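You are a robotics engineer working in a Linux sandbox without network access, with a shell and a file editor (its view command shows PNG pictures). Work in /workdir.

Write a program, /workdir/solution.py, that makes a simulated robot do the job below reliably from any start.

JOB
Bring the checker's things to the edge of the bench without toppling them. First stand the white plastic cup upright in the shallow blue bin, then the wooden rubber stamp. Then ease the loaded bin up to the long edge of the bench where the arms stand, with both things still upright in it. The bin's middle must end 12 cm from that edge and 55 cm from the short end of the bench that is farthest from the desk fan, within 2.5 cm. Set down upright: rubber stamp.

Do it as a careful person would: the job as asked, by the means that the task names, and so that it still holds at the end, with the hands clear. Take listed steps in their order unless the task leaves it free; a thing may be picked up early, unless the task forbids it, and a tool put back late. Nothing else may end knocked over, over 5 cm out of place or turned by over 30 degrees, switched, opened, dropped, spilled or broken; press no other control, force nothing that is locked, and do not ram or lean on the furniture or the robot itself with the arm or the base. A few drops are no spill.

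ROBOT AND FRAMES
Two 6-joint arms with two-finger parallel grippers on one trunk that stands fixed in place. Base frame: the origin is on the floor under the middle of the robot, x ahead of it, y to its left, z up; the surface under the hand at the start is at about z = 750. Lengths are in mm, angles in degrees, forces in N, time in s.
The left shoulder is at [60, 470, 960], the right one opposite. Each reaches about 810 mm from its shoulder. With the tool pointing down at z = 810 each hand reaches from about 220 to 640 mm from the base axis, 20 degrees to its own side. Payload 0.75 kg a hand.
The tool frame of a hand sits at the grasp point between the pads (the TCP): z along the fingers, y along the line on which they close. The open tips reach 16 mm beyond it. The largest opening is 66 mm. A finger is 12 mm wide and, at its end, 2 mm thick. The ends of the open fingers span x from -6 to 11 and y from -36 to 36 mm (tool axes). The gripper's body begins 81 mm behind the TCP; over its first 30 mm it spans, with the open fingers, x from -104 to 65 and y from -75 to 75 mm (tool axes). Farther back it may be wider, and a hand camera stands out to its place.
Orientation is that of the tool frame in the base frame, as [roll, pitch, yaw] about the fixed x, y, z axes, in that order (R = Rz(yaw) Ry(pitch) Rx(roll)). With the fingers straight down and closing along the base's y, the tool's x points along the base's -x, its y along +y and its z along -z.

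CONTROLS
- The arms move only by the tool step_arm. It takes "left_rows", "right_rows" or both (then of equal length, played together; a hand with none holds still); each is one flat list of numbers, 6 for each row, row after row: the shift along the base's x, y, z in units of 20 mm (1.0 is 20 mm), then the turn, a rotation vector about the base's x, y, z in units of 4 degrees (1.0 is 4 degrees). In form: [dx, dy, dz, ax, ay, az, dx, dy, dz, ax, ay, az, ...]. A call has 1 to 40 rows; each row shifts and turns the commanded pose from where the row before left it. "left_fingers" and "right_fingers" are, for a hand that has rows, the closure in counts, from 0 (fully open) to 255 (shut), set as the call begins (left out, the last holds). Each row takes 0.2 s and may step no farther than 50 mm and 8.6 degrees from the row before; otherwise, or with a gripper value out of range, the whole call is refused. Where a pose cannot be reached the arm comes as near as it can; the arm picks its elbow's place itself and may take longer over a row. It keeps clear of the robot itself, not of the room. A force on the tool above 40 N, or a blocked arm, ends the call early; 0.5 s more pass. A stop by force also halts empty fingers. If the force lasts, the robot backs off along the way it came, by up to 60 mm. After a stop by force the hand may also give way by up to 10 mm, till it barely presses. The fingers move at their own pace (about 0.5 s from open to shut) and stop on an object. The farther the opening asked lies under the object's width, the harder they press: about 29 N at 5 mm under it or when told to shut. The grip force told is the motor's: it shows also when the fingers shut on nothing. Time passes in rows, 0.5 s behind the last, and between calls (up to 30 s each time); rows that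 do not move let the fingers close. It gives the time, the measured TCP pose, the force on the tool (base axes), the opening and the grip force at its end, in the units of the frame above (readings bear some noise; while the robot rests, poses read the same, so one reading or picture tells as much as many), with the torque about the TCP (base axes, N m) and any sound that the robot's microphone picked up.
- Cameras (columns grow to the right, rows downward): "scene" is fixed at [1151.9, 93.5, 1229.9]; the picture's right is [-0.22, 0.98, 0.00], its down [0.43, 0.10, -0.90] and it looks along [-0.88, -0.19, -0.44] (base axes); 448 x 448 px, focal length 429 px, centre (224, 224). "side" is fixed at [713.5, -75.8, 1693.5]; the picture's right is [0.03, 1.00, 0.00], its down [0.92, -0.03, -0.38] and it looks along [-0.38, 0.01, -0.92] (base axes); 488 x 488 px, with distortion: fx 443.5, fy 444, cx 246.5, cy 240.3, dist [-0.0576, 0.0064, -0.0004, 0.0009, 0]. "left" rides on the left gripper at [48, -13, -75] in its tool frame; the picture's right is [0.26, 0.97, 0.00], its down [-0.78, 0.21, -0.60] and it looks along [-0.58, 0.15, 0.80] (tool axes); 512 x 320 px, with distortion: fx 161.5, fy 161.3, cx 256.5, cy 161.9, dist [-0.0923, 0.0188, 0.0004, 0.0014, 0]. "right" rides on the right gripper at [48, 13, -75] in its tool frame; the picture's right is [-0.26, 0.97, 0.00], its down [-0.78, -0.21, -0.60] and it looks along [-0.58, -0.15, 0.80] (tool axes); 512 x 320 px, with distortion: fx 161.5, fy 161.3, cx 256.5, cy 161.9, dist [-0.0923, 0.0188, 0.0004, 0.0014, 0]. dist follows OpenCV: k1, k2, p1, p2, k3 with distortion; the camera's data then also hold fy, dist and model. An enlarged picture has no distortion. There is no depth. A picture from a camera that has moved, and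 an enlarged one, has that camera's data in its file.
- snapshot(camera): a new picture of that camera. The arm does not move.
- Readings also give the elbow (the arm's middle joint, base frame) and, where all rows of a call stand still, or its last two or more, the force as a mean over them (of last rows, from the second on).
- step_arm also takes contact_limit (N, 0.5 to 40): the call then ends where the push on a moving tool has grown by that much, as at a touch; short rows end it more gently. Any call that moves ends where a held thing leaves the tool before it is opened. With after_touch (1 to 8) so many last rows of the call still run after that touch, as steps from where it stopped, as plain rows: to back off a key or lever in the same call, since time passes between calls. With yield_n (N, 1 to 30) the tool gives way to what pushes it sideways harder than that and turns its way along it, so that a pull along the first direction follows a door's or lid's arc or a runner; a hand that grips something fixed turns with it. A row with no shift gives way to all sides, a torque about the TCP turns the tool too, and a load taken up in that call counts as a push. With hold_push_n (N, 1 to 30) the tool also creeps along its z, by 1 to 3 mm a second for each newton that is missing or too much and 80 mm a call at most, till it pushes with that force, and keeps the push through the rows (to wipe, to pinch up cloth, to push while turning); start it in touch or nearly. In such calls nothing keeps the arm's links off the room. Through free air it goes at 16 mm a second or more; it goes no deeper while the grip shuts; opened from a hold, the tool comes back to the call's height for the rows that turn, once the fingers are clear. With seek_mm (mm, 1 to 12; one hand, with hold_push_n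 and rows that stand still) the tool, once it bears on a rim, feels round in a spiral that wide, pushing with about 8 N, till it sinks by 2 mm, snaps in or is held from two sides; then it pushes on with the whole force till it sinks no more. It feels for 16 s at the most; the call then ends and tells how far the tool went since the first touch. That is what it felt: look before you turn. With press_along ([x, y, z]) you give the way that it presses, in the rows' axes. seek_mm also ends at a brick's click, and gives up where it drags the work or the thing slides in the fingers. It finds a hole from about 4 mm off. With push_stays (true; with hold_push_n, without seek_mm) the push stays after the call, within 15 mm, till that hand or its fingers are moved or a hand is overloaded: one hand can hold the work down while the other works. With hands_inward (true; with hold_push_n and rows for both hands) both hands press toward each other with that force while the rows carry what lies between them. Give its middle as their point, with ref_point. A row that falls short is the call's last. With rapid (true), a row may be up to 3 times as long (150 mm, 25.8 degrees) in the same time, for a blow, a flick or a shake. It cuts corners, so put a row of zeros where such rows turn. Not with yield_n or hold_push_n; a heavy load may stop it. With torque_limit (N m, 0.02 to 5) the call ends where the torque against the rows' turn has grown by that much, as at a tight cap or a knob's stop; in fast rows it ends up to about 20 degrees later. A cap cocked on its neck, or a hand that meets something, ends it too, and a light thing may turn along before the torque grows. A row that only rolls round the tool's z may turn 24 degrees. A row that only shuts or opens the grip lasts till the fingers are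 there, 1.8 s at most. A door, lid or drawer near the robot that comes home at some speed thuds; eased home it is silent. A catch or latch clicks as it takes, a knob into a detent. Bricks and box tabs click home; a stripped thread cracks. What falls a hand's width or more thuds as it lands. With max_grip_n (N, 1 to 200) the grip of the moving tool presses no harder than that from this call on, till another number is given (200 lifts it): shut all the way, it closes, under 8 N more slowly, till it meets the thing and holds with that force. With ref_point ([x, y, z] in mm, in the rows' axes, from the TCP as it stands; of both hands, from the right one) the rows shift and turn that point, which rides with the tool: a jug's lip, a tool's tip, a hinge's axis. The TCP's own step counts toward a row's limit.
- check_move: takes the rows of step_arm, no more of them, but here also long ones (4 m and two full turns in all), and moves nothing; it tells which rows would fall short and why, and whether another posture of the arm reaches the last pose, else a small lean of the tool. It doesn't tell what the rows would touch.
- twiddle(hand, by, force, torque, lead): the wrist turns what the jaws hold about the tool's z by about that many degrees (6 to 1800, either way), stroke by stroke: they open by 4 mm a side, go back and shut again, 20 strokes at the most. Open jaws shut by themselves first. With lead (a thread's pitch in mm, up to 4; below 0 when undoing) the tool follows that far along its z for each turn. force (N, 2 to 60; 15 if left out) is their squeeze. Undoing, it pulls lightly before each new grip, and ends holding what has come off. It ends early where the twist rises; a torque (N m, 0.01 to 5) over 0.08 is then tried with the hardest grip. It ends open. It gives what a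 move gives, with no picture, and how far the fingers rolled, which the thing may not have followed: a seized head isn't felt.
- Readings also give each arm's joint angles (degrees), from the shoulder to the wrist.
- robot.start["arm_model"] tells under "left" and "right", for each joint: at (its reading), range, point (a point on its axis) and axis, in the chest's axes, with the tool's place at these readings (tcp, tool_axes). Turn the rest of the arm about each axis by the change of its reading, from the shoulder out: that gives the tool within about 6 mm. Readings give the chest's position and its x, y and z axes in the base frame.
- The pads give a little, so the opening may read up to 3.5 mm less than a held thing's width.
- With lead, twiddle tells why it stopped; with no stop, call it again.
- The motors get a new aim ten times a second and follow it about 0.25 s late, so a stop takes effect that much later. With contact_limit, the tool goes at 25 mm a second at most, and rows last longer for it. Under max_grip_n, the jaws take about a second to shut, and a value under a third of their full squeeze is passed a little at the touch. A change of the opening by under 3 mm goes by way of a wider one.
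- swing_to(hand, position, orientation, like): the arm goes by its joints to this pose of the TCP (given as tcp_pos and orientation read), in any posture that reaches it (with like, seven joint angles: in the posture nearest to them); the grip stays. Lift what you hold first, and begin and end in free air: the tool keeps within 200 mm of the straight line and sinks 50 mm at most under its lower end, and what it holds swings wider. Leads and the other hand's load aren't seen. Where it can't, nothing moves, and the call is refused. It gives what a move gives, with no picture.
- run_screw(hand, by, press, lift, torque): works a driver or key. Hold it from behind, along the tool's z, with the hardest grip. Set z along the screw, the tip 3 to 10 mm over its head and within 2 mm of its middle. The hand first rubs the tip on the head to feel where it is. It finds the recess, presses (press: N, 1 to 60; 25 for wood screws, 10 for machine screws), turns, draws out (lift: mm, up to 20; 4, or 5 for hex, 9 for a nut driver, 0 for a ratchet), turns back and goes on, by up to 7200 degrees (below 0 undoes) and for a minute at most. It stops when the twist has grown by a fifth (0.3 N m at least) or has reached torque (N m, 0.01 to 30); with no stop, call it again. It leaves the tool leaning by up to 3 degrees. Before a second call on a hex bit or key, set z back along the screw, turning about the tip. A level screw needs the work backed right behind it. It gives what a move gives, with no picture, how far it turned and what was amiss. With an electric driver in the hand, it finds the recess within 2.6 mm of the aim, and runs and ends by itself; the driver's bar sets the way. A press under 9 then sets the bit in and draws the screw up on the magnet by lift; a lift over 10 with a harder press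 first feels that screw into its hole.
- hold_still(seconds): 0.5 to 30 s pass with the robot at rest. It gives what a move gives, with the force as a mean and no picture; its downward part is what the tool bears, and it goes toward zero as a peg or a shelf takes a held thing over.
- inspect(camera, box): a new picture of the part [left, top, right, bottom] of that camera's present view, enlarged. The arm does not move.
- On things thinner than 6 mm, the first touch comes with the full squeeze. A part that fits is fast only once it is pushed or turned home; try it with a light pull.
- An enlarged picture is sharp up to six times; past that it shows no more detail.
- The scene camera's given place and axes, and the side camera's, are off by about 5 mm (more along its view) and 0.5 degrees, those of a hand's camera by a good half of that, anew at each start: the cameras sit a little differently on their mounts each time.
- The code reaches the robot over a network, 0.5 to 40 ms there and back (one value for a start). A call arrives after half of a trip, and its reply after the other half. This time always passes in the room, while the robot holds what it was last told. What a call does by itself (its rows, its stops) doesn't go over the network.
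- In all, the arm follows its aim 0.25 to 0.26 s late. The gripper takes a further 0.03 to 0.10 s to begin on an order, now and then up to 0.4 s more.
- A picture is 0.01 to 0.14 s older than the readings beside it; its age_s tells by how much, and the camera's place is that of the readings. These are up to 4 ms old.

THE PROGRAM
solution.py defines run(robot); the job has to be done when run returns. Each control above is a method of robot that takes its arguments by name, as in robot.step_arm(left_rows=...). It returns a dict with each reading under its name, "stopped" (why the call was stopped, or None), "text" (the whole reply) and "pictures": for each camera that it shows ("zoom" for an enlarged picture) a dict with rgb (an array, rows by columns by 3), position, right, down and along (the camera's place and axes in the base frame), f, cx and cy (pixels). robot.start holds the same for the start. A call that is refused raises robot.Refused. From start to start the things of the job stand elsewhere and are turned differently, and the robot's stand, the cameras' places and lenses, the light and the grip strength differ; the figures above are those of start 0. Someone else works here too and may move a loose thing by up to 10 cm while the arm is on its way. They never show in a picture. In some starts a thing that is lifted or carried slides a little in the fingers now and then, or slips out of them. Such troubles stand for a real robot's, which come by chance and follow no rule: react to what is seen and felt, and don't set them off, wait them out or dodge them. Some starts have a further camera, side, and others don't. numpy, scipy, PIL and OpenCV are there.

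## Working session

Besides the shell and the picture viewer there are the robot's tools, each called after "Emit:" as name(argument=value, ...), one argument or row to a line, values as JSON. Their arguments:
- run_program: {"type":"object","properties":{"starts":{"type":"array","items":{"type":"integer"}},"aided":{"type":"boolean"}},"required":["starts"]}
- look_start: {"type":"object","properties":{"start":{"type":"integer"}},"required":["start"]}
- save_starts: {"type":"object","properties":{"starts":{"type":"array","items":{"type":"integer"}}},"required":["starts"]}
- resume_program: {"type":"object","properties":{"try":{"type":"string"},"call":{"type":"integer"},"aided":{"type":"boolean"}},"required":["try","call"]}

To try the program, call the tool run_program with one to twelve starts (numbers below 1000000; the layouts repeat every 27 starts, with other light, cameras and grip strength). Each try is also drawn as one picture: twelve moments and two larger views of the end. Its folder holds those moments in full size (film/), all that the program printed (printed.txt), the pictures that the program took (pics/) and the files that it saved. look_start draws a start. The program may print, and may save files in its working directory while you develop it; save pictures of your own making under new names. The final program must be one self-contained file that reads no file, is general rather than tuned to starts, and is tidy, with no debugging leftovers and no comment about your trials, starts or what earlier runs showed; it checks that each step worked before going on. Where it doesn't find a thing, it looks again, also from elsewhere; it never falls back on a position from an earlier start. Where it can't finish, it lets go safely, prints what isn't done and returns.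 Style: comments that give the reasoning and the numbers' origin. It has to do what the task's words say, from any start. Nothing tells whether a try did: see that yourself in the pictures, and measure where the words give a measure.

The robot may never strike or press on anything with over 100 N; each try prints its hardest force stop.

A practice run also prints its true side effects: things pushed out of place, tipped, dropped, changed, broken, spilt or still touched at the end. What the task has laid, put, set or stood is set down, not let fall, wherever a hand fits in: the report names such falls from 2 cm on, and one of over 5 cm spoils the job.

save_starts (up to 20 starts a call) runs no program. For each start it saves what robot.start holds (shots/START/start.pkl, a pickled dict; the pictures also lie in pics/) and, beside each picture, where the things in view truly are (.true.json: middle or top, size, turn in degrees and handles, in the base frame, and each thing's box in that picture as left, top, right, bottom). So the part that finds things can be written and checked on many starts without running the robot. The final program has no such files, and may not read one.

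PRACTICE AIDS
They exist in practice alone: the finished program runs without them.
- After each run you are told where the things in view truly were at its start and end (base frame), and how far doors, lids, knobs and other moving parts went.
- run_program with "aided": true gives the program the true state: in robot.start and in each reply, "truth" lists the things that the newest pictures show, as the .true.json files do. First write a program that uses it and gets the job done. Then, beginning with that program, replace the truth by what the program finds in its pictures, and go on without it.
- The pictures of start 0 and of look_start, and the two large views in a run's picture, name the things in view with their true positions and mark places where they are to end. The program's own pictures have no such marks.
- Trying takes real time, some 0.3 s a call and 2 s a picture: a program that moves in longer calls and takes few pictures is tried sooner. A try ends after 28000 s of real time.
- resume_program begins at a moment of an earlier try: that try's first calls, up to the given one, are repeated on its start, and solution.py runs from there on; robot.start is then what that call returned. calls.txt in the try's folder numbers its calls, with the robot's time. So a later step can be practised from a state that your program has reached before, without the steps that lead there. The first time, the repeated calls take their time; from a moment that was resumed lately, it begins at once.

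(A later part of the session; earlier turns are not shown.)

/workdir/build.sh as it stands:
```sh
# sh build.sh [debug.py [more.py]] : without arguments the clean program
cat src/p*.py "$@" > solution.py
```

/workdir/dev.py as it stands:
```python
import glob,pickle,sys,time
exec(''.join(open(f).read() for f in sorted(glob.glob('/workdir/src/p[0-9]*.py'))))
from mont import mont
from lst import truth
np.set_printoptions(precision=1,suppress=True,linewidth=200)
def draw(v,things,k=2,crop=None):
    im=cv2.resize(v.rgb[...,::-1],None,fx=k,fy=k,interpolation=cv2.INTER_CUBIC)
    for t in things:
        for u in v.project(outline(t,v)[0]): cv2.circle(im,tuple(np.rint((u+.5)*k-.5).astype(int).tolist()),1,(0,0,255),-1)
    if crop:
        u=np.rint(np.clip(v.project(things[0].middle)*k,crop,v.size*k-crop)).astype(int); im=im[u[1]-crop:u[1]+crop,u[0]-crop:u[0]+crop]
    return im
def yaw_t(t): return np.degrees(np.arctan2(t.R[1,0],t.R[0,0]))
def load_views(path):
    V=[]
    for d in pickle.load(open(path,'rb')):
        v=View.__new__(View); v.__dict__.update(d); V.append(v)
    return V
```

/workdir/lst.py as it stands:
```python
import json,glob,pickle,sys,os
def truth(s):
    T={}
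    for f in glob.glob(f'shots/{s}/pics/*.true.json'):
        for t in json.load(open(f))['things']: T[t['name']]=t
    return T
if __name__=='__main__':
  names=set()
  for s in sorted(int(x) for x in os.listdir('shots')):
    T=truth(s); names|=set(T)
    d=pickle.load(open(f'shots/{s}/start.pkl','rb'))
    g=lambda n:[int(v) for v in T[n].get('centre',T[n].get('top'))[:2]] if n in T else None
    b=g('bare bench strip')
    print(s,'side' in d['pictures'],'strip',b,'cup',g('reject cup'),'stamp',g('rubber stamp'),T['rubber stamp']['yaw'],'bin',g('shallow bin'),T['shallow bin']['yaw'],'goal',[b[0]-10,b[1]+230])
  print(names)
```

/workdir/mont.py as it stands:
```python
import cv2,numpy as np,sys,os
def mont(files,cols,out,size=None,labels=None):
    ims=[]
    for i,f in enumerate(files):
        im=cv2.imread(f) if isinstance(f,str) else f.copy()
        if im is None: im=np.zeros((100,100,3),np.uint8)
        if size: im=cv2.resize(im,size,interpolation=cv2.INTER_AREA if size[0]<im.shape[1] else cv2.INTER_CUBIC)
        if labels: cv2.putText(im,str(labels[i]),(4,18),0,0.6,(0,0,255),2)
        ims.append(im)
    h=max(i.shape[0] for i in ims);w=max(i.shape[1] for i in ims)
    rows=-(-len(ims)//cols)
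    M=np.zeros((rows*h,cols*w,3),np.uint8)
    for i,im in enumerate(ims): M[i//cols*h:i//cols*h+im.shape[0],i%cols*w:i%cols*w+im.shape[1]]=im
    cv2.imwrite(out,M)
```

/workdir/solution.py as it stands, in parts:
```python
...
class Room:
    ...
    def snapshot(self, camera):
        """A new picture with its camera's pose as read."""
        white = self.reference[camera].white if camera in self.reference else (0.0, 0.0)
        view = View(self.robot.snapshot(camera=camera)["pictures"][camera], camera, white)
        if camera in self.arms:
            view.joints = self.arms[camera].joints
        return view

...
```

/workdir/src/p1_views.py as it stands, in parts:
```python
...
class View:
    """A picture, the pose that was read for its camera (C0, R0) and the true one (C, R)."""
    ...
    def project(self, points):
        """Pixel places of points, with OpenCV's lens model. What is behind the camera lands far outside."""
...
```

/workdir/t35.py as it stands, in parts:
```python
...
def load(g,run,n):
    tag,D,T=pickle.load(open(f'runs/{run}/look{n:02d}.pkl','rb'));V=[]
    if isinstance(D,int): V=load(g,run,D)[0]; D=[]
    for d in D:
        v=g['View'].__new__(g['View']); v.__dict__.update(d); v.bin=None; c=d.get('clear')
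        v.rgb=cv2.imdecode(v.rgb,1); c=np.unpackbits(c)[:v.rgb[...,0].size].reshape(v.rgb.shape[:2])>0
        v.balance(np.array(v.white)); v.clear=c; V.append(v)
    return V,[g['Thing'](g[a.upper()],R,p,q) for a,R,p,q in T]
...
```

View /workdir/runs/028_start160/film.png

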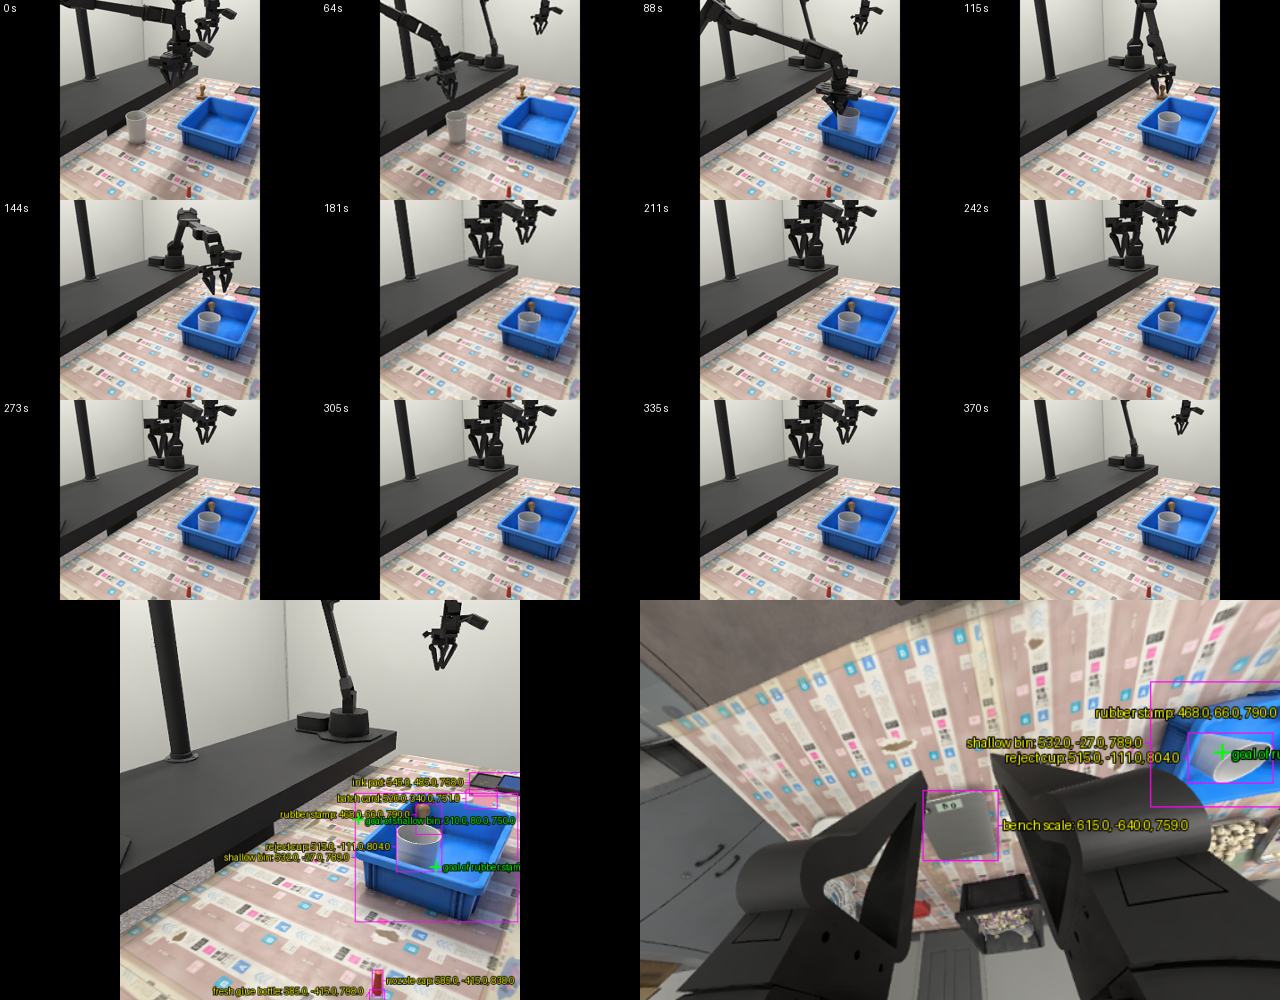

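```bash
cd /workdir && ls runs/028_start160 runs/028_start160/pics | head -120; cat debug.py; cat show.py; cut -c1-200 runs/028_start160/calls.txt | sed -n 95,185p
```

```text
runs/028_start160:
calls.txt
film
film.png
pics
printed.txt
solution.py

runs/028_start160/pics:
000_left.json
000_left.png
000_right.json
000_right.png
000_scene.json
000_scene.png
000_side.json
000_side.png
002_left.json
002_left.png
003_right.json
003_right.png
005_left.json
005_left.png
006_right.json
006_right.png
009_left.json
009_left.png
010_right.json
010_right.png
012_left.json
012_left.png
013_right.json
013_right.png
016_left.json
016_left.png
017_right.json
017_right.png
018_scene.json
018_scene.png
019_side.json
019_side.png
022_left.json
022_left.png
023_right.json
023_right.png
025_left.json
025_left.png
026_right.json
026_right.png
029_left.json
029_left.png
030_right.json
030_right.png
032_left.json
032_left.png
033_right.json
033_right.png
042_right.json
042_right.png
043_scene.json
043_scene.png
044_side.json
044_side.png
047_right.json
047_right.png
048_scene.json
048_scene.png
049_side.json
049_side.png
051_right.json
051_right.png
052_scene.json
052_scene.png
053_side.json
053_side.png
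058_right.json
058_right.png
059_scene.json
059_scene.png
060_side.json
060_side.png
062_right.json
062_right.png
063_scene.json
063_scene.png
064_side.json
064_side.png
066_right.json
066_right.png
067_scene.json
067_scene.png
068_side.json
068_side.png
071_right.json
071_right.png
072_scene.json
072_scene.png
073_side.json
073_side.png
075_right.json
075_right.png
076_scene.json
076_scene.png
077_side.json
077_side.png
082_right.json
082_right.png
083_scene.json
083_scene.png
084_side.json
084_side.png
091_left.json
091_left.png
092_scene.json
092_scene.png
093_side.json
093_side.png
096_left.json
096_left.png
097_scene.json


# ---- debug appendix ----
import time as _time, pickle as _pickle, resource as _res
np.set_printoptions(precision=1,suppress=True,linewidth=200)
_T0=_time.time(); _N=[0]
def LOG(*a):
    with open('log.txt','a') as f: print('%4.0f'%(_time.time()-_T0),*[round(float(x),2) if isinstance(x,(float,np.floating)) else x for x in a],file=f)
def _t(t): return '%s %s tilt %.1f yaw %.1f q %.2f;'%(t.shape.name,t.p,t.tilt,np.degrees(np.arctan2(t.R[1,0],t.R[0,0])),t.quality)
_last=[None]
def KEEP(views,things,tag):
    _N[0]+=1
    same=_last[0] is not None and _last[0][0]==[id(v) for v in views] and _last[0][2] is views[0]
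    D=_last[0][1] if same else [{k:(cv2.imencode('.png',x)[1] if k=='rgb' else np.packbits(x) if k=='clear' else x) for k,x in v.__dict__.items() if k not in('likeness','tints','cloth','by_bin','bin')} for v in views]
    if not same: _last[0]=([id(v) for v in views],_N[0],views[0])
    _pickle.dump((tag,D,[(t.shape.name,t.R,t.p,t.quality) for t in things]),open('look%02d.pkl'%_N[0],'wb'))
    LOG('look',_N[0],tag,_t(things[0]) if things else '')
def _wrap(owner,name,after):
    f=getattr(owner,name) if owner else globals()[name]
    def g(*a,**k):
        r=f(*a,**k); after(r,*a,**k); return r
    setattr(owner,name,g) if owner else globals().__setitem__(name,g)
_wrap(Job,'locate',lambda r,j,s,v,anywhere=False:KEEP(v,([j.things[s]] if s in j.things else [])+j.others(s),'ok' if r else 'MISS '+s.name))
_wrap(Job,'see_in_hand',lambda r,j:(KEEP(r,[j.things[j.held.shape]]+j.others(j.held.shape),'hand'),LOG('  held',j.held.p,j.held.R[:,2]*57.3,'gap',j.grip.arm.gap,'slid',np.linalg.norm(j.held.placed(j.grip.found.local(j.grip.p))),'low',j.things[j.held.shape].lowest)))
_wrap(Job,'take',lambda r,j,s,w:LOG('take',r,w.arm.gap,w.arm.readings[w.arm.name+'_finger_force']))
_wrap(Job,'finish',lambda r,j:(LOG('END',*map(_t,j.things.values()),'goal',j.goal,'MB',_res.getrusage(0).ru_maxrss//1024),print('goal',j.goal,'bin',j.things[BIN].p[:2])))
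_wrap(Arm,'move',lambda r,a,R,p,*x,**k:LOG(' move',a.name,p,a.pose[1]-p,np.degrees(rotvec_of(a.pose[0]@R.T))))
_wrap(Arm,'step',lambda r,a,**k:(r and LOG('STOPPED',r,a.gap),print(a.name,round(a.stretch(*a.pose)),*a.readings[a.name+'_wrist_force'],file=open('force.txt','a'))))
_wrap(Arm,'held_back',lambda r,a,R,ab,p:r and LOG('held back',a.name,p,np.degrees(yaw_of(R)),np.degrees(np.arccos(min(1,-R[2,2])))))
_wrap(Room,'picture',lambda v,r,c:c in r.arms and LOG(' reg',c,v.C-v.C0,np.degrees(rotvec_of(v.R@v.R0.T))))
_w=lambda w:'cost %.1f %s %s yaw %.0f tilt %.0f'%(w.cost,w.arm.name,w.p,np.degrees(yaw_of(w.R)),np.degrees(np.arccos(min(1,-w.R[2,2]))))
_wrap(None,'plan_transfer',lambda r,*a:LOG('way',_w(r[0]),'RELAY' if r[1] else ''))
_wrap(None,'plan_righting',lambda r,*a:LOG('righting way',r[0] and _w(r[0])))
_wrap(Job,'lift',lambda r,*a:LOG('lift',r))
_wrap(None,'plan_slide',lambda r,*a:LOG('slide',_w(r[0]),r[1]))
_wrap(None,'line_through',lambda r,p,n:LOG('edge',r[0]*57.3,r[1],np.rint(p@r[0]-r[1]).astype(int)))
_wrap(None,'fan_evidence',lambda r,v:LOG('fan',v.camera,r.max()))
_init=Trouble.__init__
def _ti(self,*a): _init(self,*a); LOG('TROUBLE',*a)
Trouble.__init__=_ti
from dev import *
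SH={s.name:s for s in(CUP,STAMP,BIN)}
def load_look(run,n):
    tag,D,T=pickle.load(open(f'runs/{run}/look{n:02d}.pkl','rb'));V=[]
    if isinstance(D,int): V=load_look(run,D)[0]; D=[]
    for d in D:
        v=View.__new__(View); v.__dict__.update(d); v.bin=None; c=d.get('clear')
        if v.rgb.ndim<3: v.rgb=cv2.imdecode(v.rgb,1); c=np.unpackbits(c)[:v.rgb[...,0].size].reshape(v.rgb.shape[:2])>0
        v.balance(np.array(v.white)); v.clear=v.clear if c is None else c; V.append(v)
    return V,[Thing(SH[a],R,p,q) for a,R,p,q in T]
if __name__=='__main__':
    ims=[]
    for a in sys.argv[1:]:
        run,ns=a.split(':')
        for n in ns.split(','):
            V,T=load_look(run,int(n)); T=T[:1]
            r=[draw(V[0],T,1)]+[draw(v,T,2,160) if T else cv2.resize(v.rgb[...,::-1],(320,320)) for v in V[1:] if v.camera in('scene','side')][:2]
            ims.append(np.hstack(r+[np.zeros((320,320,3),np.uint8)]*(3-len(r))))
    mont(ims,1 if len(ims)<4 else 2,'v/a.png')
95 121.4 s snapshot
96 121.6 s snapshot
97 121.6 s snapshot
98 124.0 s step_arm
99 124.0 s snapshot
100 124.2 s snapshot
101 124.2 s snapshot
102 127.6 s step_arm
103 128.7 s step_arm
104 128.7 s snapshot
105 128.9 s snapshot
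106 129.0 s snapshot
107 132.1 s step_arm
108 133.2 s step_arm
109 134.4 s step_arm
110 134.4 s snapshot
111 134.5 s snapshot
112 134.5 s snapshot
113 136.4 s step_arm
114 136.4 s snapshot
115 136.6 s snapshot
116 136.6 s snapshot
117 138.5 s step_arm
118 140.0 s step_arm
119 142.4 s step_arm
120 144.3 s step_arm
121 144.3 s snapshot
122 144.4 s snapshot
123 144.5 s snapshot
124 145.1 s snapshot
125 145.3 s snapshot
126 145.3 s snapshot
127 145.9 s snapshot
128 146.1 s snapshot
129 146.1 s snapshot
130 150.5 s step_arm
131 150.5 s snapshot
132 150.7 s snapshot
133 150.9 s snapshot
134 150.9 s snapshot
135 154.0 s step_arm
136 154.0 s snapshot
137 154.2 s snapshot
138 154.4 s snapshot
139 154.4 s snapshot
140 159.1 s step_arm
141 159.1 s snapshot
142 159.2 s snapshot
143 159.4 s snapshot
144 159.5 s snapshot
145 168.8 s step_arm
146 168.8 s snapshot
147 169.0 s snapshot
148 169.2 s snapshot
149 169.3 s snapshot
150 180.6 s step_arm
151 180.6 s snapshot
152 180.8 s snapshot
153 181.0 s snapshot
154 181.0 s snapshot
155 184.2 s step_arm
156 184.2 s snapshot
157 184.4 s snapshot
158 184.6 s snapshot
159 184.6 s snapshot
160 189.2 s step_arm
161 189.2 s snapshot
162 189.4 s snapshot
163 189.7 s snapshot
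164 189.7 s snapshot
165 199.2 s step_arm
166 199.2 s snapshot
167 199.4 s snapshot
168 199.6 s snapshot
169 199.7 s snapshot
170 210.8 s step_arm
171 210.9 s snapshot
172 211.0 s snapshot
173 211.2 s snapshot
174 211.2 s snapshot
175 214.3 s step_arm
176 214.3 s snapshot
177 214.5 s snapshot
178 214.7 s snapshot
179 214.7 s snapshot
180 219.2 s step_arm
181 219.2 s snapshot
182 219.4 s snapshot
183 219.6 s snapshot
184 219.6 s snapshot
185 228.6 s step_arm
```

```bash
cd /workdir && ls runs/028_start160/pics | grep png | sed -n 50,95p | tr '\n' ' '; cat dev.py; cat > m160.py <<'E'
import cv2,numpy as np,glob,sys
P='runs/028_start160/pics/'
fs=sorted(glob.glob(P+'*_left.png'))
fs=[f for f in fs if 90<=int(f.split('/')[-1][:3])<=130]
ims=[]
for f in fs:
    im=cv2.imread(f); cv2.putText(im,f.split('/')[-1],(5,20),0,0.7,(0,255,255),2); ims.append(im)
while len(ims)%3: ims.append(ims[0]*0)
cv2.imwrite('v/a.png',np.vstack([np.hstack(ims[i:i+3]) for i in range(0,len(ims),3)]))
E
python3 m160.py
```

```text
083_scene.png 084_side.png 091_left.png 092_scene.png 093_side.png 096_left.png 097_scene.png 098_side.png 100_left.png 101_scene.png 102_side.png 107_left.png 108_scene.png 109_side.png 111_left.png 112_scene.png 113_side.png 116_left.png 117_scene.png 118_side.png 122_left.png 123_scene.png 124_side.png 126_left.png 127_scene.png 128_side.png 134_left.png 135_scene.png 136_side.png 137_left.png 138_scene.png 139_side.png 140_left.png 141_scene.png 142_side.png 144_left.png 145_right.png 146_scene.png 147_side.png 149_left.png 150_right.png 151_scene.png 152_side.png 154_left.png 155_right.png 156_scene.png import glob,pickle,sys,time
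exec(''.join(open(f).read() for f in sorted(glob.glob('/workdir/src/p[0-9]*.py'))))
from mont import mont
from lst import truth
np.set_printoptions(precision=1,suppress=True,linewidth=200)
def draw(v,things,k=2,crop=None):
    im=cv2.resize(v.rgb[...,::-1],None,fx=k,fy=k,interpolation=cv2.INTER_CUBIC)
    for t in things:
        for u in v.project(outline(t,v)[0]): cv2.circle(im,tuple(np.rint((u+.5)*k-.5).astype(int).tolist()),1,(0,0,255),-1)
    if crop:
        u=np.rint(np.clip(v.project(things[0].middle)*k,crop,v.size*k-crop)).astype(int); im=im[u[1]-crop:u[1]+crop,u[0]-crop:u[0]+crop]
    return im
def yaw_t(t): return np.degrees(np.arctan2(t.R[1,0],t.R[0,0]))
def load_views(path):
    V=[]
    for d in pickle.load(open(path,'rb')):
        v=View.__new__(View); v.__dict__.update(d); V.append(v)
    return V
```

View /workdir/v/a.png

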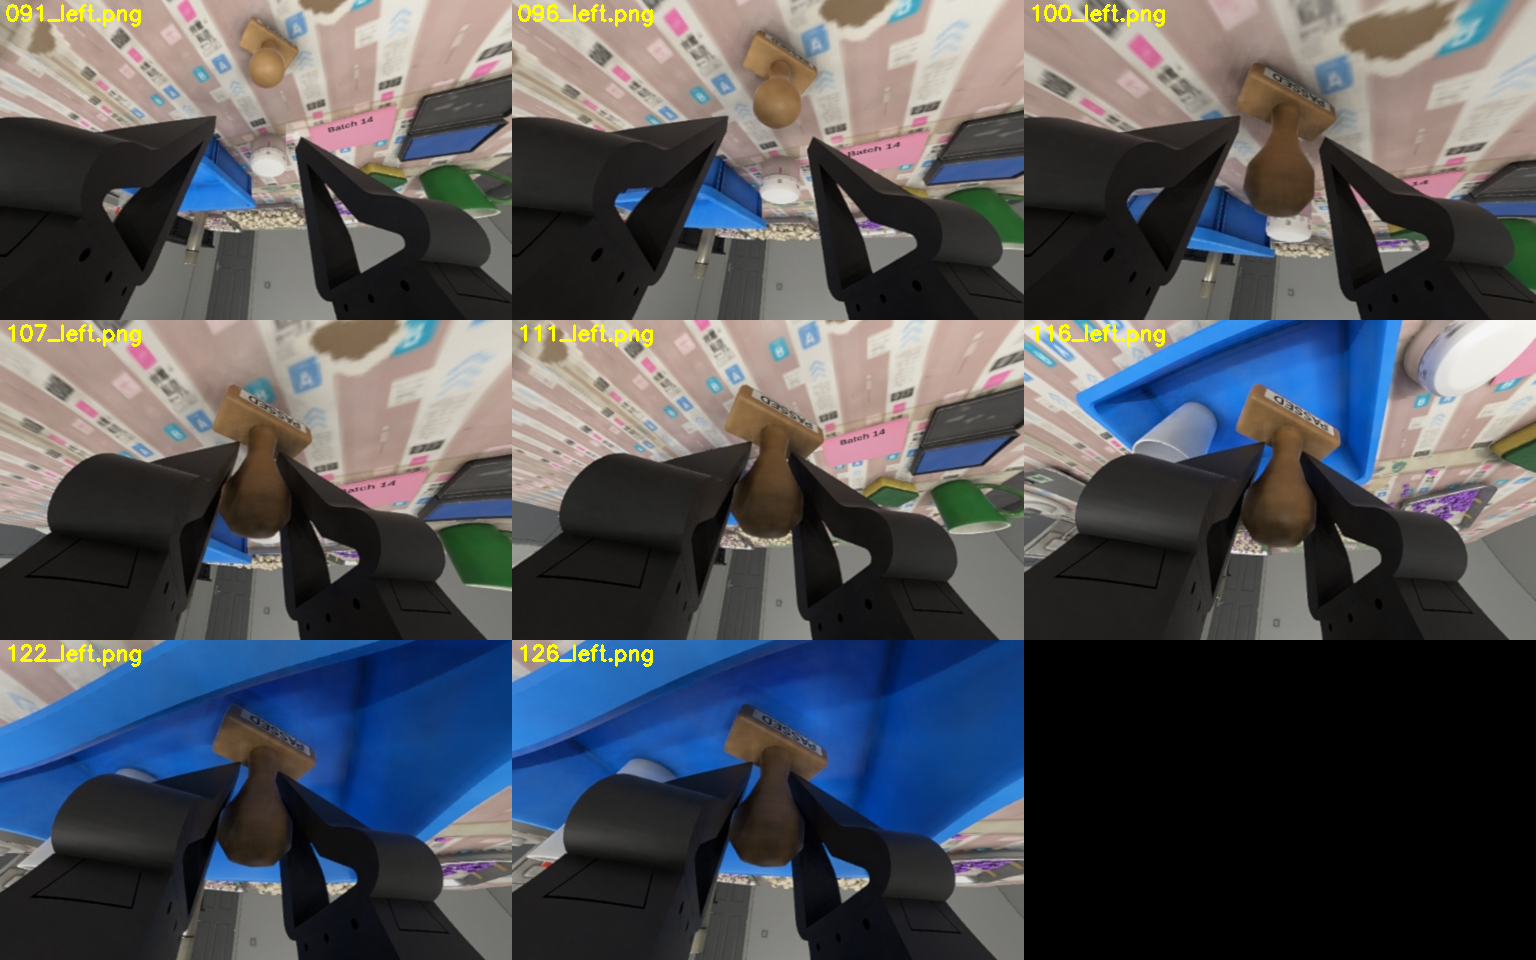

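```bash
cd /workdir && cat > m160.py <<'E'
from dev import *
import json
P='runs/028_start160/pics/'
def V(f):
    d=json.load(open(P+f+'.json')); d['rgb']=cv2.imread(P+f+'.png')[...,::-1]; return View(d,f.split('_')[1])
ims=[]
for f in ['118_side','124_side','128_side','136_side','117_scene','123_scene','127_scene','135_scene','134_left','144_left','149_left','154_left']:
    v=V(f); k=3 if 'left' not in f else 2
    im=cv2.resize(v.rgb[...,::-1],None,fx=k,fy=k,interpolation=cv2.INTER_CUBIC)
    u=np.rint(np.clip(v.project(np.array([480,66,800.]))*k,180,v.size*k-180)).astype(int)
    im=im[u[1]-180:u[1]+180,u[0]-180:u[0]+180].copy(); cv2.putText(im,f,(5,20),0,0.7,(0,255,255),2); ims.append(im)
mont(ims,4,'v/a.png')
E
python3 m160.py; sh build.sh debug.py
```

```text
(no output)
```

View /workdir/v/a.png

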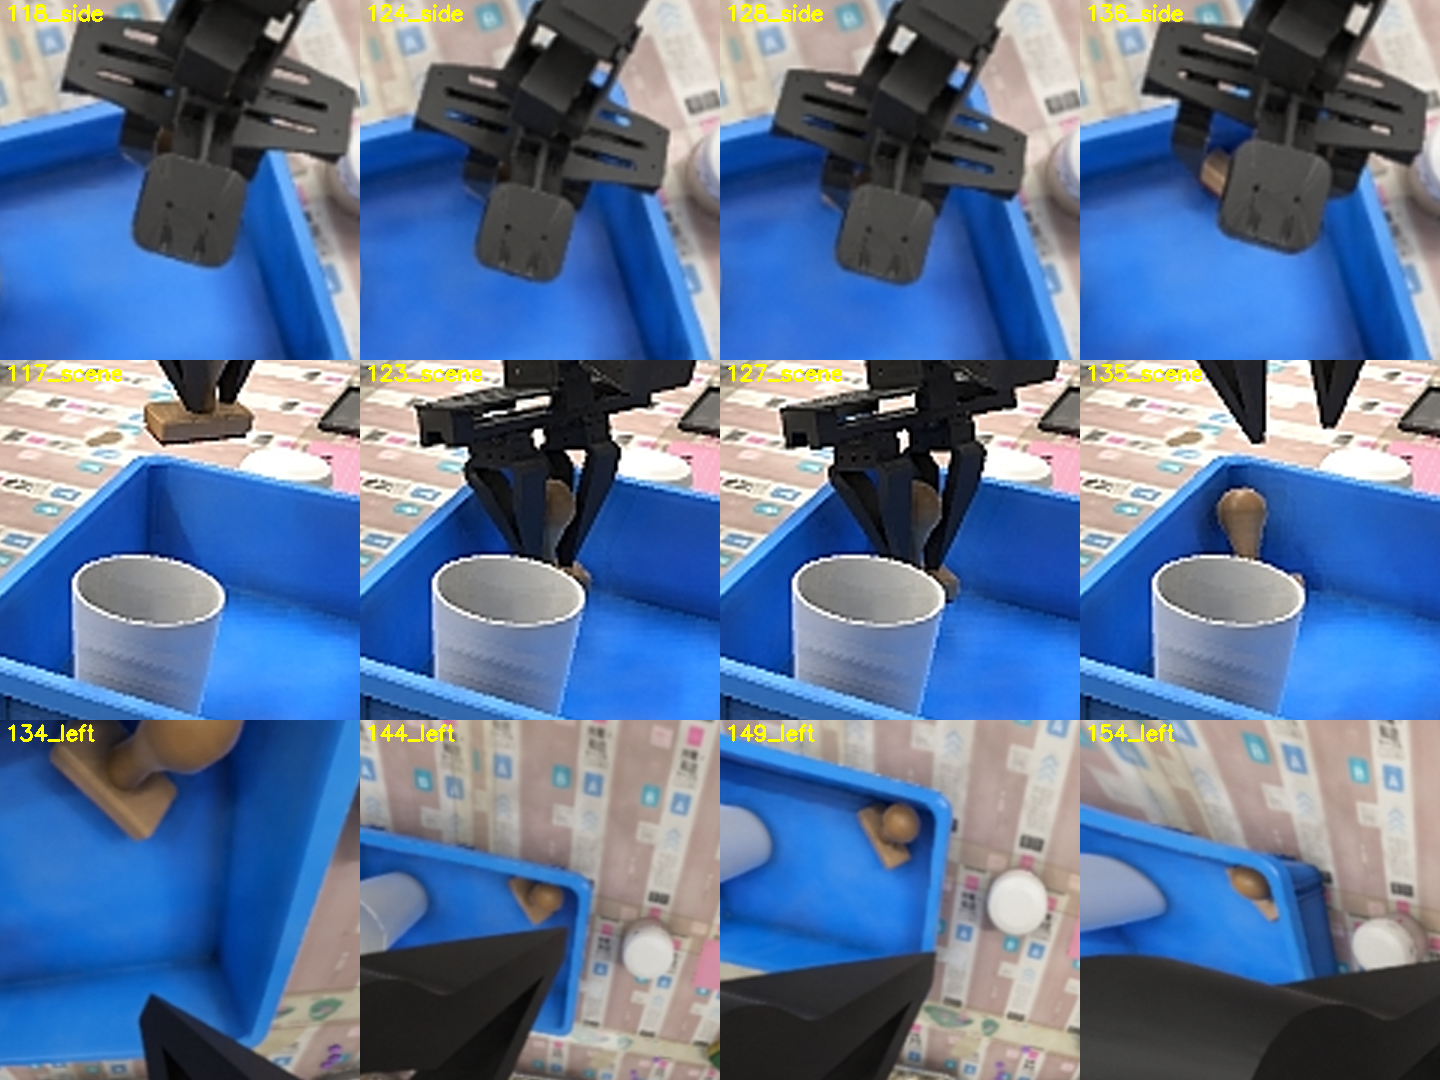

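Emit:
run_program(
  starts=[160],
)

```text
start 160: the program ran to its end; ended at 233 s after 193 calls; force stops 0; side effects: none; picture: runs/029_start160/film.png
truly, at the start (base frame, mm): reject cup middle [298.0, -228.0, 800.0], turned -127.0 degrees; shallow blue bin top [532.0, -27.0, 754.0], turned 180.0 degrees; rubber stamp middle [347.0, 258.0, 788.0], turned -142.0 degrees; shallow bin middle [532.0, -27.0, 789.0], turned 180.0 degrees; bare bench strip top [320.0, -150.0, 750.0], turned 90.0 degrees; dial middle [505.0, 200.0, 798.0], turned to 0.0 degrees (shut 0.0, open 355.0); clockwork timer middle [505.0, 200.0, 767.0], turned -110.0 degrees; batch card middle [520.0, 340.0, 751.0], turned 94.0 degrees; nozzle cap middle [585.0, -415.0, 838.0], turned 65.0 degrees; fresh glue bottle middle [585.0, -415.0, 798.0], turned 65.0 degrees; nozzle cap middle [650.0, -470.0, 838.0], turned 115.0 degrees
truly, at the end (base frame, mm): reject cup middle [296.0, -13.0, 804.0], turned -91.0 degrees; shallow blue bin top [315.0, 77.0, 754.0], turned 179.0 degrees; rubber stamp middle [294.0, 169.0, 792.0], turned -164.0 degrees; shallow bin middle [315.0, 77.0, 789.0], turned 179.0 degrees; bare bench strip top [320.0, -150.0, 750.0], turned 90.0 degrees; nozzle cap middle [585.0, -415.0, 838.0], turned 65.0 degrees; bench scale tare button middle [529.0, -695.0, 769.0], slid to -0.0 (shut 0.0, open 2.0); ink pad middle [545.0, 485.0, 758.0], turned 90.0 degrees; nozzle cap middle [650.0, -470.0, 838.0], turned 115.0 degrees; fresh glue bottle middle [585.0, -415.0, 798.0], turned 65.0 degrees; batch card middle [520.0, 340.0, 751.0], turned 94.0 degrees; bench scale middle [615.0, -640.0, 759.0], turned -90.0 degrees
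truly, parts that move: dial turns from 0 (shut) to 355 (open) degrees: 0 at the start, 0 to 0 on the way, 0 at the end; bench scale tare button slides from 0 (shut) to 2 (open) mm: -0 at the start, -0 to -0 on the way, -0 at the end
Done: cup and stamp stand in the bin at its place.
goal [313.3  71.2] bin [314.3  73.9]
```

```bash
cd /workdir && cat > probe.py <<'E'
def run(robot):
    s=robot.start
    print({k:s[k] for k in s if k.startswith('left_') and 'elbow' not in k})
    for c in ('left','scene'):
        r=robot.snapshot(camera=c)
        print(c,[t for t in r.get('truth',[]) if 'stamp' in str(t.get('name',''))][:1])
    robot.inspect(camera='scene',box=[290,190,400,300])
E
cp probe.py solution.py; grep -n "move left\|hand\|held" runs/029_start160/log.txt | sed -n 20,52p | cut -c1-170
```

```text
82: 187   held [14.4 -0.4 39.9] [-14.8   0.3 -55.4] gap 23.8 slid 1.82 low 866.52
84: 191  move left [511.9  55.6 916.3] [-0.3 -0.3  2.2] [-0.1  0.1 -0.4]
86: 193 look 21 hand stamp [507.5  61.  875.1] tilt 2.2 yaw 13.7 q 0.61;
87: 193   held [16.8 -0.4 39.3] [-17.    0.3 -54.7] gap 23.9 slid 1.09 low 874.25
89: 198  move left [512.3  54.9 816.5] [-0.8 -0.9 -0.2] [ 0.  -0.1  0.2]
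91: 200 look 23 hand stamp [508.8  59.8 773.9] tilt 2.1 yaw 15.6 q 0.75;
92: 200   held [18.7  0.4 38.7] [-14.9  -0.  -55.3] gap 23.8 slid 2.8 low 773.04
93: 202  move left [512.3  54.9 796.3] [-1.7 -1.   2.5] [ 0.1  0.1 -0.3]
95: 204 look 24 hand stamp [508.   60.3 756.3] tilt 0.5 yaw 14.5 q 0.70;
96: 204   held [19.1  0.8 38.6] [-16.1  -0.2 -55. ] gap 23.8 slid 2.33 low 755.87
97: 207  move left [510.9  54.  853.9] [ -4.    4.3 -31.1] [ 1.7  2.1 -0.1]
98: 208  move left [510.9  54.  900. ] [ 4.1 -2.  -0.5] [ 0.2 -0.2  0.1]
102: 215  move left [ 310.  560. 1060.] [ 3.5 -4.8 26.1] [ 0.7 -1.9 -0.1]
128: 271  move left [315.6 114.2 900. ] [2.2 0.2 4.2] [-0.6 -0.2 -0.2]
131: 275  move left [314.5 115.1 872. ] [-0.5 -0.4 -1.3] [-0.   0.1 -0.2]
134: 279  move left [313.6 115.  816. ] [-1.3 -0.6  0.8] [0.1 0.2 0.4]
138: 285  move left [311.7 148.4 817.4] [-2.  -5.7 -1.5] [-0.7 -0.2 -0.3]
139: 288  move left [311.4 182.3 817.4] [ 0.1  0.8 -1.9] [0.3 0.4 0.2]
140: 290  move left [311.1 216.1 817.4] [ 0.2  1.6 -1.9] [0.4 0.6 0.1]
141: 293  move left [311.7 221.1 870.4] [-4.   4.4 -9.2] [1.2 1.1 0.2]
142: 295  move left [311.7 221.1 900. ] [ 0.6 -1.6  0.6] [-0.4 -0.1 -0.2]
148: 305  move left [ 310.  560. 1060.] [ 0.8 -1.9 -0.3] [-1.   0.4  0.4]
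```

Emit:
resume_program(
  try="028_start160",
  call=113,
  aided=true,
)

```text
start 160: the program ran to its end; ended at 136 s after 3 calls; force stops 0; side effects: stamp is still touched; picture: runs/030_start160/film.png
truly, at the start (base frame, mm): reject cup middle [298.0, -228.0, 800.0], turned -127.0 degrees; shallow blue bin top [532.0, -27.0, 754.0], turned 180.0 degrees; rubber stamp middle [347.0, 258.0, 788.0], turned -142.0 degrees; shallow bin middle [532.0, -27.0, 789.0], turned 180.0 degrees; bare bench strip top [320.0, -150.0, 750.0], turned 90.0 degrees; dial middle [505.0, 200.0, 798.0], turned to 0.0 degrees (shut 0.0, open 355.0); clockwork timer middle [505.0, 200.0, 767.0], turned -110.0 degrees; batch card middle [520.0, 340.0, 751.0], turned 94.0 degrees; nozzle cap middle [585.0, -415.0, 838.0], turned 65.0 degrees; fresh glue bottle middle [585.0, -415.0, 798.0], turned 65.0 degrees; nozzle cap middle [650.0, -470.0, 838.0], turned 115.0 degrees
truly, at the end (base frame, mm): reject cup middle [515.0, -111.0, 804.0], turned -99.0 degrees; shallow blue bin top [532.0, -27.0, 754.0], turned 180.0 degrees; rubber stamp middle [491.0, 37.0, 810.0], turned -135.0 degrees; shallow bin middle [532.0, -27.0, 789.0], turned 180.0 degrees; bare bench strip top [320.0, -150.0, 750.0], turned 90.0 degrees; dial middle [505.0, 200.0, 798.0], turned to 0.0 degrees (shut 0.0, open 355.0); clockwork timer middle [505.0, 200.0, 767.0], turned -110.0 degrees; batch card middle [520.0, 340.0, 751.0], turned 94.0 degrees; plain toy head middle [810.0, 69.0, 784.0], turned 159.0 degrees; plain toy head middle [812.0, 11.0, 783.0], turned -106.0 degrees; plain toy head middle [814.0, 54.0, 771.0], turned 172.0 degrees; plain toy head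 middle [808.0, 105.0, 779.0], turned -61.0 degrees; plain toy head middle [819.0, 17.0, 764.0], turned 92.0 degrees; plain toy head middle [823.0, 40.0, 789.0], turned -146.0 degrees; plain toy head middle [817.0, 94.0, 764.0], turned -139.0 degrees; plain toy head middle [820.0, -21.0, 765.0], turned 61.0 degrees
truly, parts that move: dial turns from 0 (shut) to 355 (open) degrees: 0 at the start, 0 to 0 on the way, 0 at the end
{'left_tcp_pos': [493.7, 30.7, 812.1], 'left_orientation': [-176.7, 20.3, 156.0], 'left_wrist_force': [-0.5, 0.3, 5.1], 'left_mean force': [-1.5, 1.61, 5.1], 'left_torque': [0.25, 0.31, 0.05], 'left_finger_gap': 23.0, 'left_finger_force': 24.8, 'left_joint angles': [46.9, 50.3, 0.0, 60.6, -6.1, 49.3, 25.4]}
left [{'name': 'rubber stamp', 'centre': [491.0, 37.0, 810.0], 'size': [58.0, 30.0, 76.0], 'yaw': -135.0, 'tilt': 2, 'foot_top_z': [771.0, 849.0]}]
scene [{'name': 'rubber stamp', 'centre': [491.0, 37.0, 810.0], 'size': [58.0, 30.0, 76.0], 'yaw': -135.0, 'tilt': 2, 'foot_top_z': [771.0, 849.0]}]
```

Emit:
resume_program(
  try="028_start160",
  call=117,
  aided=true,
)

```text
start 160: the program ran to its end; ended at 139 s after 3 calls; force stops 0; side effects: stamp is still touched; picture: runs/031_start160/film.png
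truly, at the start (base frame, mm): reject cup middle [298.0, -228.0, 800.0], turned -127.0 degrees; shallow blue bin top [532.0, -27.0, 754.0], turned 180.0 degrees; rubber stamp middle [347.0, 258.0, 788.0], turned -142.0 degrees; shallow bin middle [532.0, -27.0, 789.0], turned 180.0 degrees; bare bench strip top [320.0, -150.0, 750.0], turned 90.0 degrees; dial middle [505.0, 200.0, 798.0], turned to 0.0 degrees (shut 0.0, open 355.0); clockwork timer middle [505.0, 200.0, 767.0], turned -110.0 degrees; batch card middle [520.0, 340.0, 751.0], turned 94.0 degrees; nozzle cap middle [585.0, -415.0, 838.0], turned 65.0 degrees; fresh glue bottle middle [585.0, -415.0, 798.0], turned 65.0 degrees; nozzle cap middle [650.0, -470.0, 838.0], turned 115.0 degrees
truly, at the end (base frame, mm): reject cup middle [515.0, -111.0, 804.0], turned -99.0 degrees; shallow blue bin top [532.0, -27.0, 754.0], turned 180.0 degrees; rubber stamp middle [489.0, 39.0, 809.0], turned -135.0 degrees; shallow bin middle [532.0, -27.0, 789.0], turned 180.0 degrees; bare bench strip top [320.0, -150.0, 750.0], turned 90.0 degrees; dial middle [505.0, 200.0, 798.0], turned to 0.0 degrees (shut 0.0, open 355.0); clockwork timer middle [505.0, 200.0, 767.0], turned -110.0 degrees; batch card middle [520.0, 340.0, 751.0], turned 94.0 degrees; plain toy head middle [810.0, 69.0, 784.0], turned 159.0 degrees; plain toy head middle [812.0, 11.0, 783.0], turned -106.0 degrees; plain toy head middle [814.0, 54.0, 771.0], turned 172.0 degrees; plain toy head middle [808.0, 105.0, 779.0], turned -61.0 degrees; plain toy head middle [819.0, 17.0, 764.0], turned 92.0 degrees; plain toy head middle [823.0, 40.0, 789.0], turned -146.0 degrees; plain toy head middle [817.0, 94.0, 764.0], turned -139.0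 degrees; plastic flower middle [723.0, 270.0, 752.0], turned 153.0 degrees
truly, parts that move: dial turns from 0 (shut) to 355 (open) degrees: 0 at the start, 0 to 0 on the way, 0 at the end
{'left_tcp_pos': [492.4, 32.3, 811.0], 'left_orientation': [-176.9, 19.7, 156.0], 'left_wrist_force': [-4.9, 5.0, -0.3], 'left_mean force': [-5.46, 5.73, -0.15], 'left_torque': [-0.28, -0.24, -0.03], 'left_finger_gap': 23.0, 'left_finger_force': 24.8, 'left_joint angles': [46.9, 50.3, 0.0, 60.6, -6.1, 49.9, 25.4]}
left [{'name': 'rubber stamp', 'centre': [489.0, 39.0, 809.0], 'size': [58.0, 30.0, 76.0], 'yaw': -135.0, 'tilt': 1, 'foot_top_z': [770.0, 847.0]}]
scene [{'name': 'rubber stamp', 'centre': [489.0, 39.0, 809.0], 'size': [58.0, 30.0, 76.0], 'yaw': -135.0, 'tilt': 1, 'foot_top_z': [770.0, 847.0]}]
```

Emit:
resume_program(
  try="028_start160",
  call=118,
  aided=true,
)

```text
start 160: the program ran to its end; ended at 140 s after 3 calls; force stops 0; side effects: none; picture: runs/032_start160/film.png
truly, at the start (base frame, mm): reject cup middle [298.0, -228.0, 800.0], turned -127.0 degrees; shallow blue bin top [532.0, -27.0, 754.0], turned 180.0 degrees; rubber stamp middle [347.0, 258.0, 788.0], turned -142.0 degrees; shallow bin middle [532.0, -27.0, 789.0], turned 180.0 degrees; bare bench strip top [320.0, -150.0, 750.0], turned 90.0 degrees; dial middle [505.0, 200.0, 798.0], turned to 0.0 degrees (shut 0.0, open 355.0); clockwork timer middle [505.0, 200.0, 767.0], turned -110.0 degrees; batch card middle [520.0, 340.0, 751.0], turned 94.0 degrees; nozzle cap middle [585.0, -415.0, 838.0], turned 65.0 degrees; fresh glue bottle middle [585.0, -415.0, 798.0], turned 65.0 degrees; nozzle cap middle [650.0, -470.0, 838.0], turned 115.0 degrees
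truly, at the end (base frame, mm): reject cup middle [515.0, -111.0, 804.0], turned -99.0 degrees; shallow blue bin top [532.0, -27.0, 754.0], turned 180.0 degrees; rubber stamp middle [488.0, 35.0, 792.0], turned -134.0 degrees; shallow bin middle [532.0, -27.0, 789.0], turned 180.0 degrees; bare bench strip top [320.0, -150.0, 750.0], turned 90.0 degrees; dial middle [505.0, 200.0, 798.0], turned to 0.0 degrees (shut 0.0, open 355.0); clockwork timer middle [505.0, 200.0, 767.0], turned -110.0 degrees; batch card middle [520.0, 340.0, 751.0], turned 94.0 degrees; plain toy head middle [810.0, 69.0, 784.0], turned 159.0 degrees; plain toy head middle [812.0, 11.0, 783.0], turned -106.0 degrees; plain toy head middle [814.0, 54.0, 771.0], turned 172.0 degrees; plain toy head middle [808.0, 105.0, 779.0], turned -61.0 degrees; plain toy head middle [819.0, 17.0, 764.0], turned 92.0 degrees; plain toy head middle [823.0, 40.0, 789.0], turned -146.0 degrees; plain toy head middle [817.0, 94.0, 764.0], turned -139.0 degrees; plastic flower middle [723.0, 270.0, 752.0], turned 153.0 degrees
truly, parts that move: dial turns from 0 (shut) to 355 (open) degrees: 0 at the start, 0 to 0 on the way, 0 at the end
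{'left_tcp_pos': [492.6, 32.5, 811.0], 'left_orientation': [-177.1, 19.7, 155.9], 'left_wrist_force': [0.0, 0.1, 0.8], 'left_mean force': [-0.42, 0.76, 0.62], 'left_torque': [-0.04, 0.05, 0.01], 'left_finger_gap': 52.0, 'left_finger_force': 0.0, 'left_joint angles': [46.9, 50.3, 0.0, 60.6, -6.2, 49.9, 25.4]}
left [{'name': 'rubber stamp', 'centre': [488.0, 35.0, 792.0], 'size': [58.0, 30.0, 76.0], 'yaw': -134.0, 'tilt': 0, 'foot_top_z': [754.0, 830.0]}]
scene [{'name': 'rubber stamp', 'centre': [488.0, 35.0, 792.0], 'size': [58.0, 30.0, 76.0], 'yaw': -134.0, 'tilt': 0, 'foot_top_z': [754.0, 830.0]}]
```

Emit:
resume_program(
  try="028_start160",
  call=119,
  aided=true,
)

```text
start 160: the program ran to its end; ended at 142 s after 3 calls; force stops 0; side effects: none; picture: runs/033_start160/film.png
truly, at the start (base frame, mm): reject cup middle [298.0, -228.0, 800.0], turned -127.0 degrees; shallow blue bin top [532.0, -27.0, 754.0], turned 180.0 degrees; rubber stamp middle [347.0, 258.0, 788.0], turned -142.0 degrees; shallow bin middle [532.0, -27.0, 789.0], turned 180.0 degrees; bare bench strip top [320.0, -150.0, 750.0], turned 90.0 degrees; dial middle [505.0, 200.0, 798.0], turned to 0.0 degrees (shut 0.0, open 355.0); clockwork timer middle [505.0, 200.0, 767.0], turned -110.0 degrees; batch card middle [520.0, 340.0, 751.0], turned 94.0 degrees; nozzle cap middle [585.0, -415.0, 838.0], turned 65.0 degrees; fresh glue bottle middle [585.0, -415.0, 798.0], turned 65.0 degrees; nozzle cap middle [650.0, -470.0, 838.0], turned 115.0 degrees
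truly, at the end (base frame, mm): reject cup middle [515.0, -111.0, 804.0], turned -99.0 degrees; shallow blue bin top [532.0, -27.0, 754.0], turned 180.0 degrees; rubber stamp middle [488.0, 35.0, 792.0], turned -134.0 degrees; shallow bin middle [532.0, -27.0, 789.0], turned 180.0 degrees; bare bench strip top [320.0, -150.0, 750.0], turned 90.0 degrees; dial middle [505.0, 200.0, 798.0], turned to 0.0 degrees (shut 0.0, open 355.0); clockwork timer middle [505.0, 200.0, 767.0], turned -110.0 degrees; batch card middle [520.0, 340.0, 751.0], turned 94.0 degrees; plain toy head middle [810.0, 69.0, 784.0], turned 159.0 degrees; plain toy head middle [812.0, 11.0, 783.0], turned -106.0 degrees; plain toy head middle [808.0, 105.0, 779.0], turned -61.0 degrees; plain toy head middle [814.0, 54.0, 771.0], turned 172.0 degrees; plain toy head middle [823.0, 40.0, 789.0], turned -146.0 degrees; plain toy head middle [819.0, 17.0, 764.0], turned 92.0 degrees; plain toy head middle [822.0, 87.0, 781.0], turned -130.0 degrees; plain toy head middle [817.0, 94.0, 764.0], turned -139.0 degrees
truly, parts that move: dial turns from 0 (shut) to 355 (open) degrees: 0 at the start, 0 to 0 on the way, 0 at the end
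{'left_tcp_pos': [491.1, 34.9, 846.1], 'left_orientation': [-178.0, 17.9, 155.9], 'left_wrist_force': [-1.3, 1.2, -8.3], 'left_mean force': [-0.6, 0.65, -8.22], 'left_torque': [-0.23, -0.33, -0.03], 'left_finger_gap': 52.0, 'left_finger_force': 0.0, 'left_joint angles': [46.9, 48.3, 0.0, 56.9, -5.9, 57.6, 24.8]}
left [{'name': 'rubber stamp', 'centre': [488.0, 35.0, 792.0], 'size': [58.0, 30.0, 76.0], 'yaw': -134.0, 'tilt': 0, 'foot_top_z': [754.0, 830.0]}]
scene [{'name': 'rubber stamp', 'centre': [488.0, 35.0, 792.0], 'size': [58.0, 30.0, 76.0], 'yaw': -134.0, 'tilt': 0, 'foot_top_z': [754.0, 830.0]}]
```

Emit:
resume_program(
  try="028_start160",
  call=107,
  aided=true,
)

```text
start 160: the program ran to its end; ended at 132 s after 3 calls; force stops 0; side effects: stamp is still touched; stamp does not stay where it was left; picture: runs/034_start160/film.png
truly, at the start (base frame, mm): reject cup middle [298.0, -228.0, 800.0], turned -127.0 degrees; shallow blue bin top [532.0, -27.0, 754.0], turned 180.0 degrees; rubber stamp middle [347.0, 258.0, 788.0], turned -142.0 degrees; shallow bin middle [532.0, -27.0, 789.0], turned 180.0 degrees; bare bench strip top [320.0, -150.0, 750.0], turned 90.0 degrees; dial middle [505.0, 200.0, 798.0], turned to 0.0 degrees (shut 0.0, open 355.0); clockwork timer middle [505.0, 200.0, 767.0], turned -110.0 degrees; batch card middle [520.0, 340.0, 751.0], turned 94.0 degrees; nozzle cap middle [585.0, -415.0, 838.0], turned 65.0 degrees; fresh glue bottle middle [585.0, -415.0, 798.0], turned 65.0 degrees; nozzle cap middle [650.0, -470.0, 838.0], turned 115.0 degrees
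truly, at the end (base frame, mm): reject cup middle [515.0, -111.0, 804.0], turned -99.0 degrees; shallow blue bin top [532.0, -27.0, 754.0], turned 180.0 degrees; rubber stamp middle [492.0, 38.0, 820.0], turned -135.0 degrees; shallow bin middle [532.0, -27.0, 789.0], turned 180.0 degrees; bare bench strip top [320.0, -150.0, 750.0], turned 90.0 degrees; dial middle [505.0, 200.0, 798.0], turned to 0.0 degrees (shut 0.0, open 355.0); clockwork timer middle [505.0, 200.0, 767.0], turned -110.0 degrees; batch card middle [520.0, 340.0, 751.0], turned 94.0 degrees; plain toy head middle [810.0, 69.0, 784.0], turned 159.0 degrees; plain toy head middle [812.0, 11.0, 783.0], turned -106.0 degrees; plain toy head middle [808.0, 105.0, 779.0], turned -61.0 degrees; plain toy head middle [814.0, 54.0, 771.0], turned 172.0 degrees; plain toy head middle [819.0, 17.0, 764.0], turned 92.0 degrees; plain toy head middle [823.0, 40.0, 789.0], turned -146.0 degrees; plain toy head middle [817.0, 94.0, 764.0], turned -139.0 degrees; plain toy head middle [822.0, 87.0, 781.0], turned -130.0 degrees
truly, parts that move: dial turns from 0 (shut) to 355 (open) degrees: 0 at the start, 0 to 0 on the way, 0 at the end
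{'left_tcp_pos': [494.8, 32.0, 822.0], 'left_orientation': [-177.3, 19.7, 156.0], 'left_wrist_force': [0.9, -0.6, 5.4], 'left_mean force': [1.86, -1.41, 5.47], 'left_torque': [0.25, 0.31, 0.04], 'left_finger_gap': 23.0, 'left_finger_force': 24.8, 'left_joint angles': [46.8, 49.9, 0.0, 59.1, -6.3, 52.0, 25.3]}
left [{'name': 'rubber stamp', 'centre': [492.0, 38.0, 820.0], 'size': [58.0, 30.0, 76.0], 'yaw': -135.0, 'tilt': 1, 'foot_top_z': [781.0, 858.0]}]
scene [{'name': 'rubber stamp', 'centre': [492.0, 38.0, 820.0], 'size': [58.0, 30.0, 76.0], 'yaw': -135.0, 'tilt': 1, 'foot_top_z': [781.0, 858.0]}]
```

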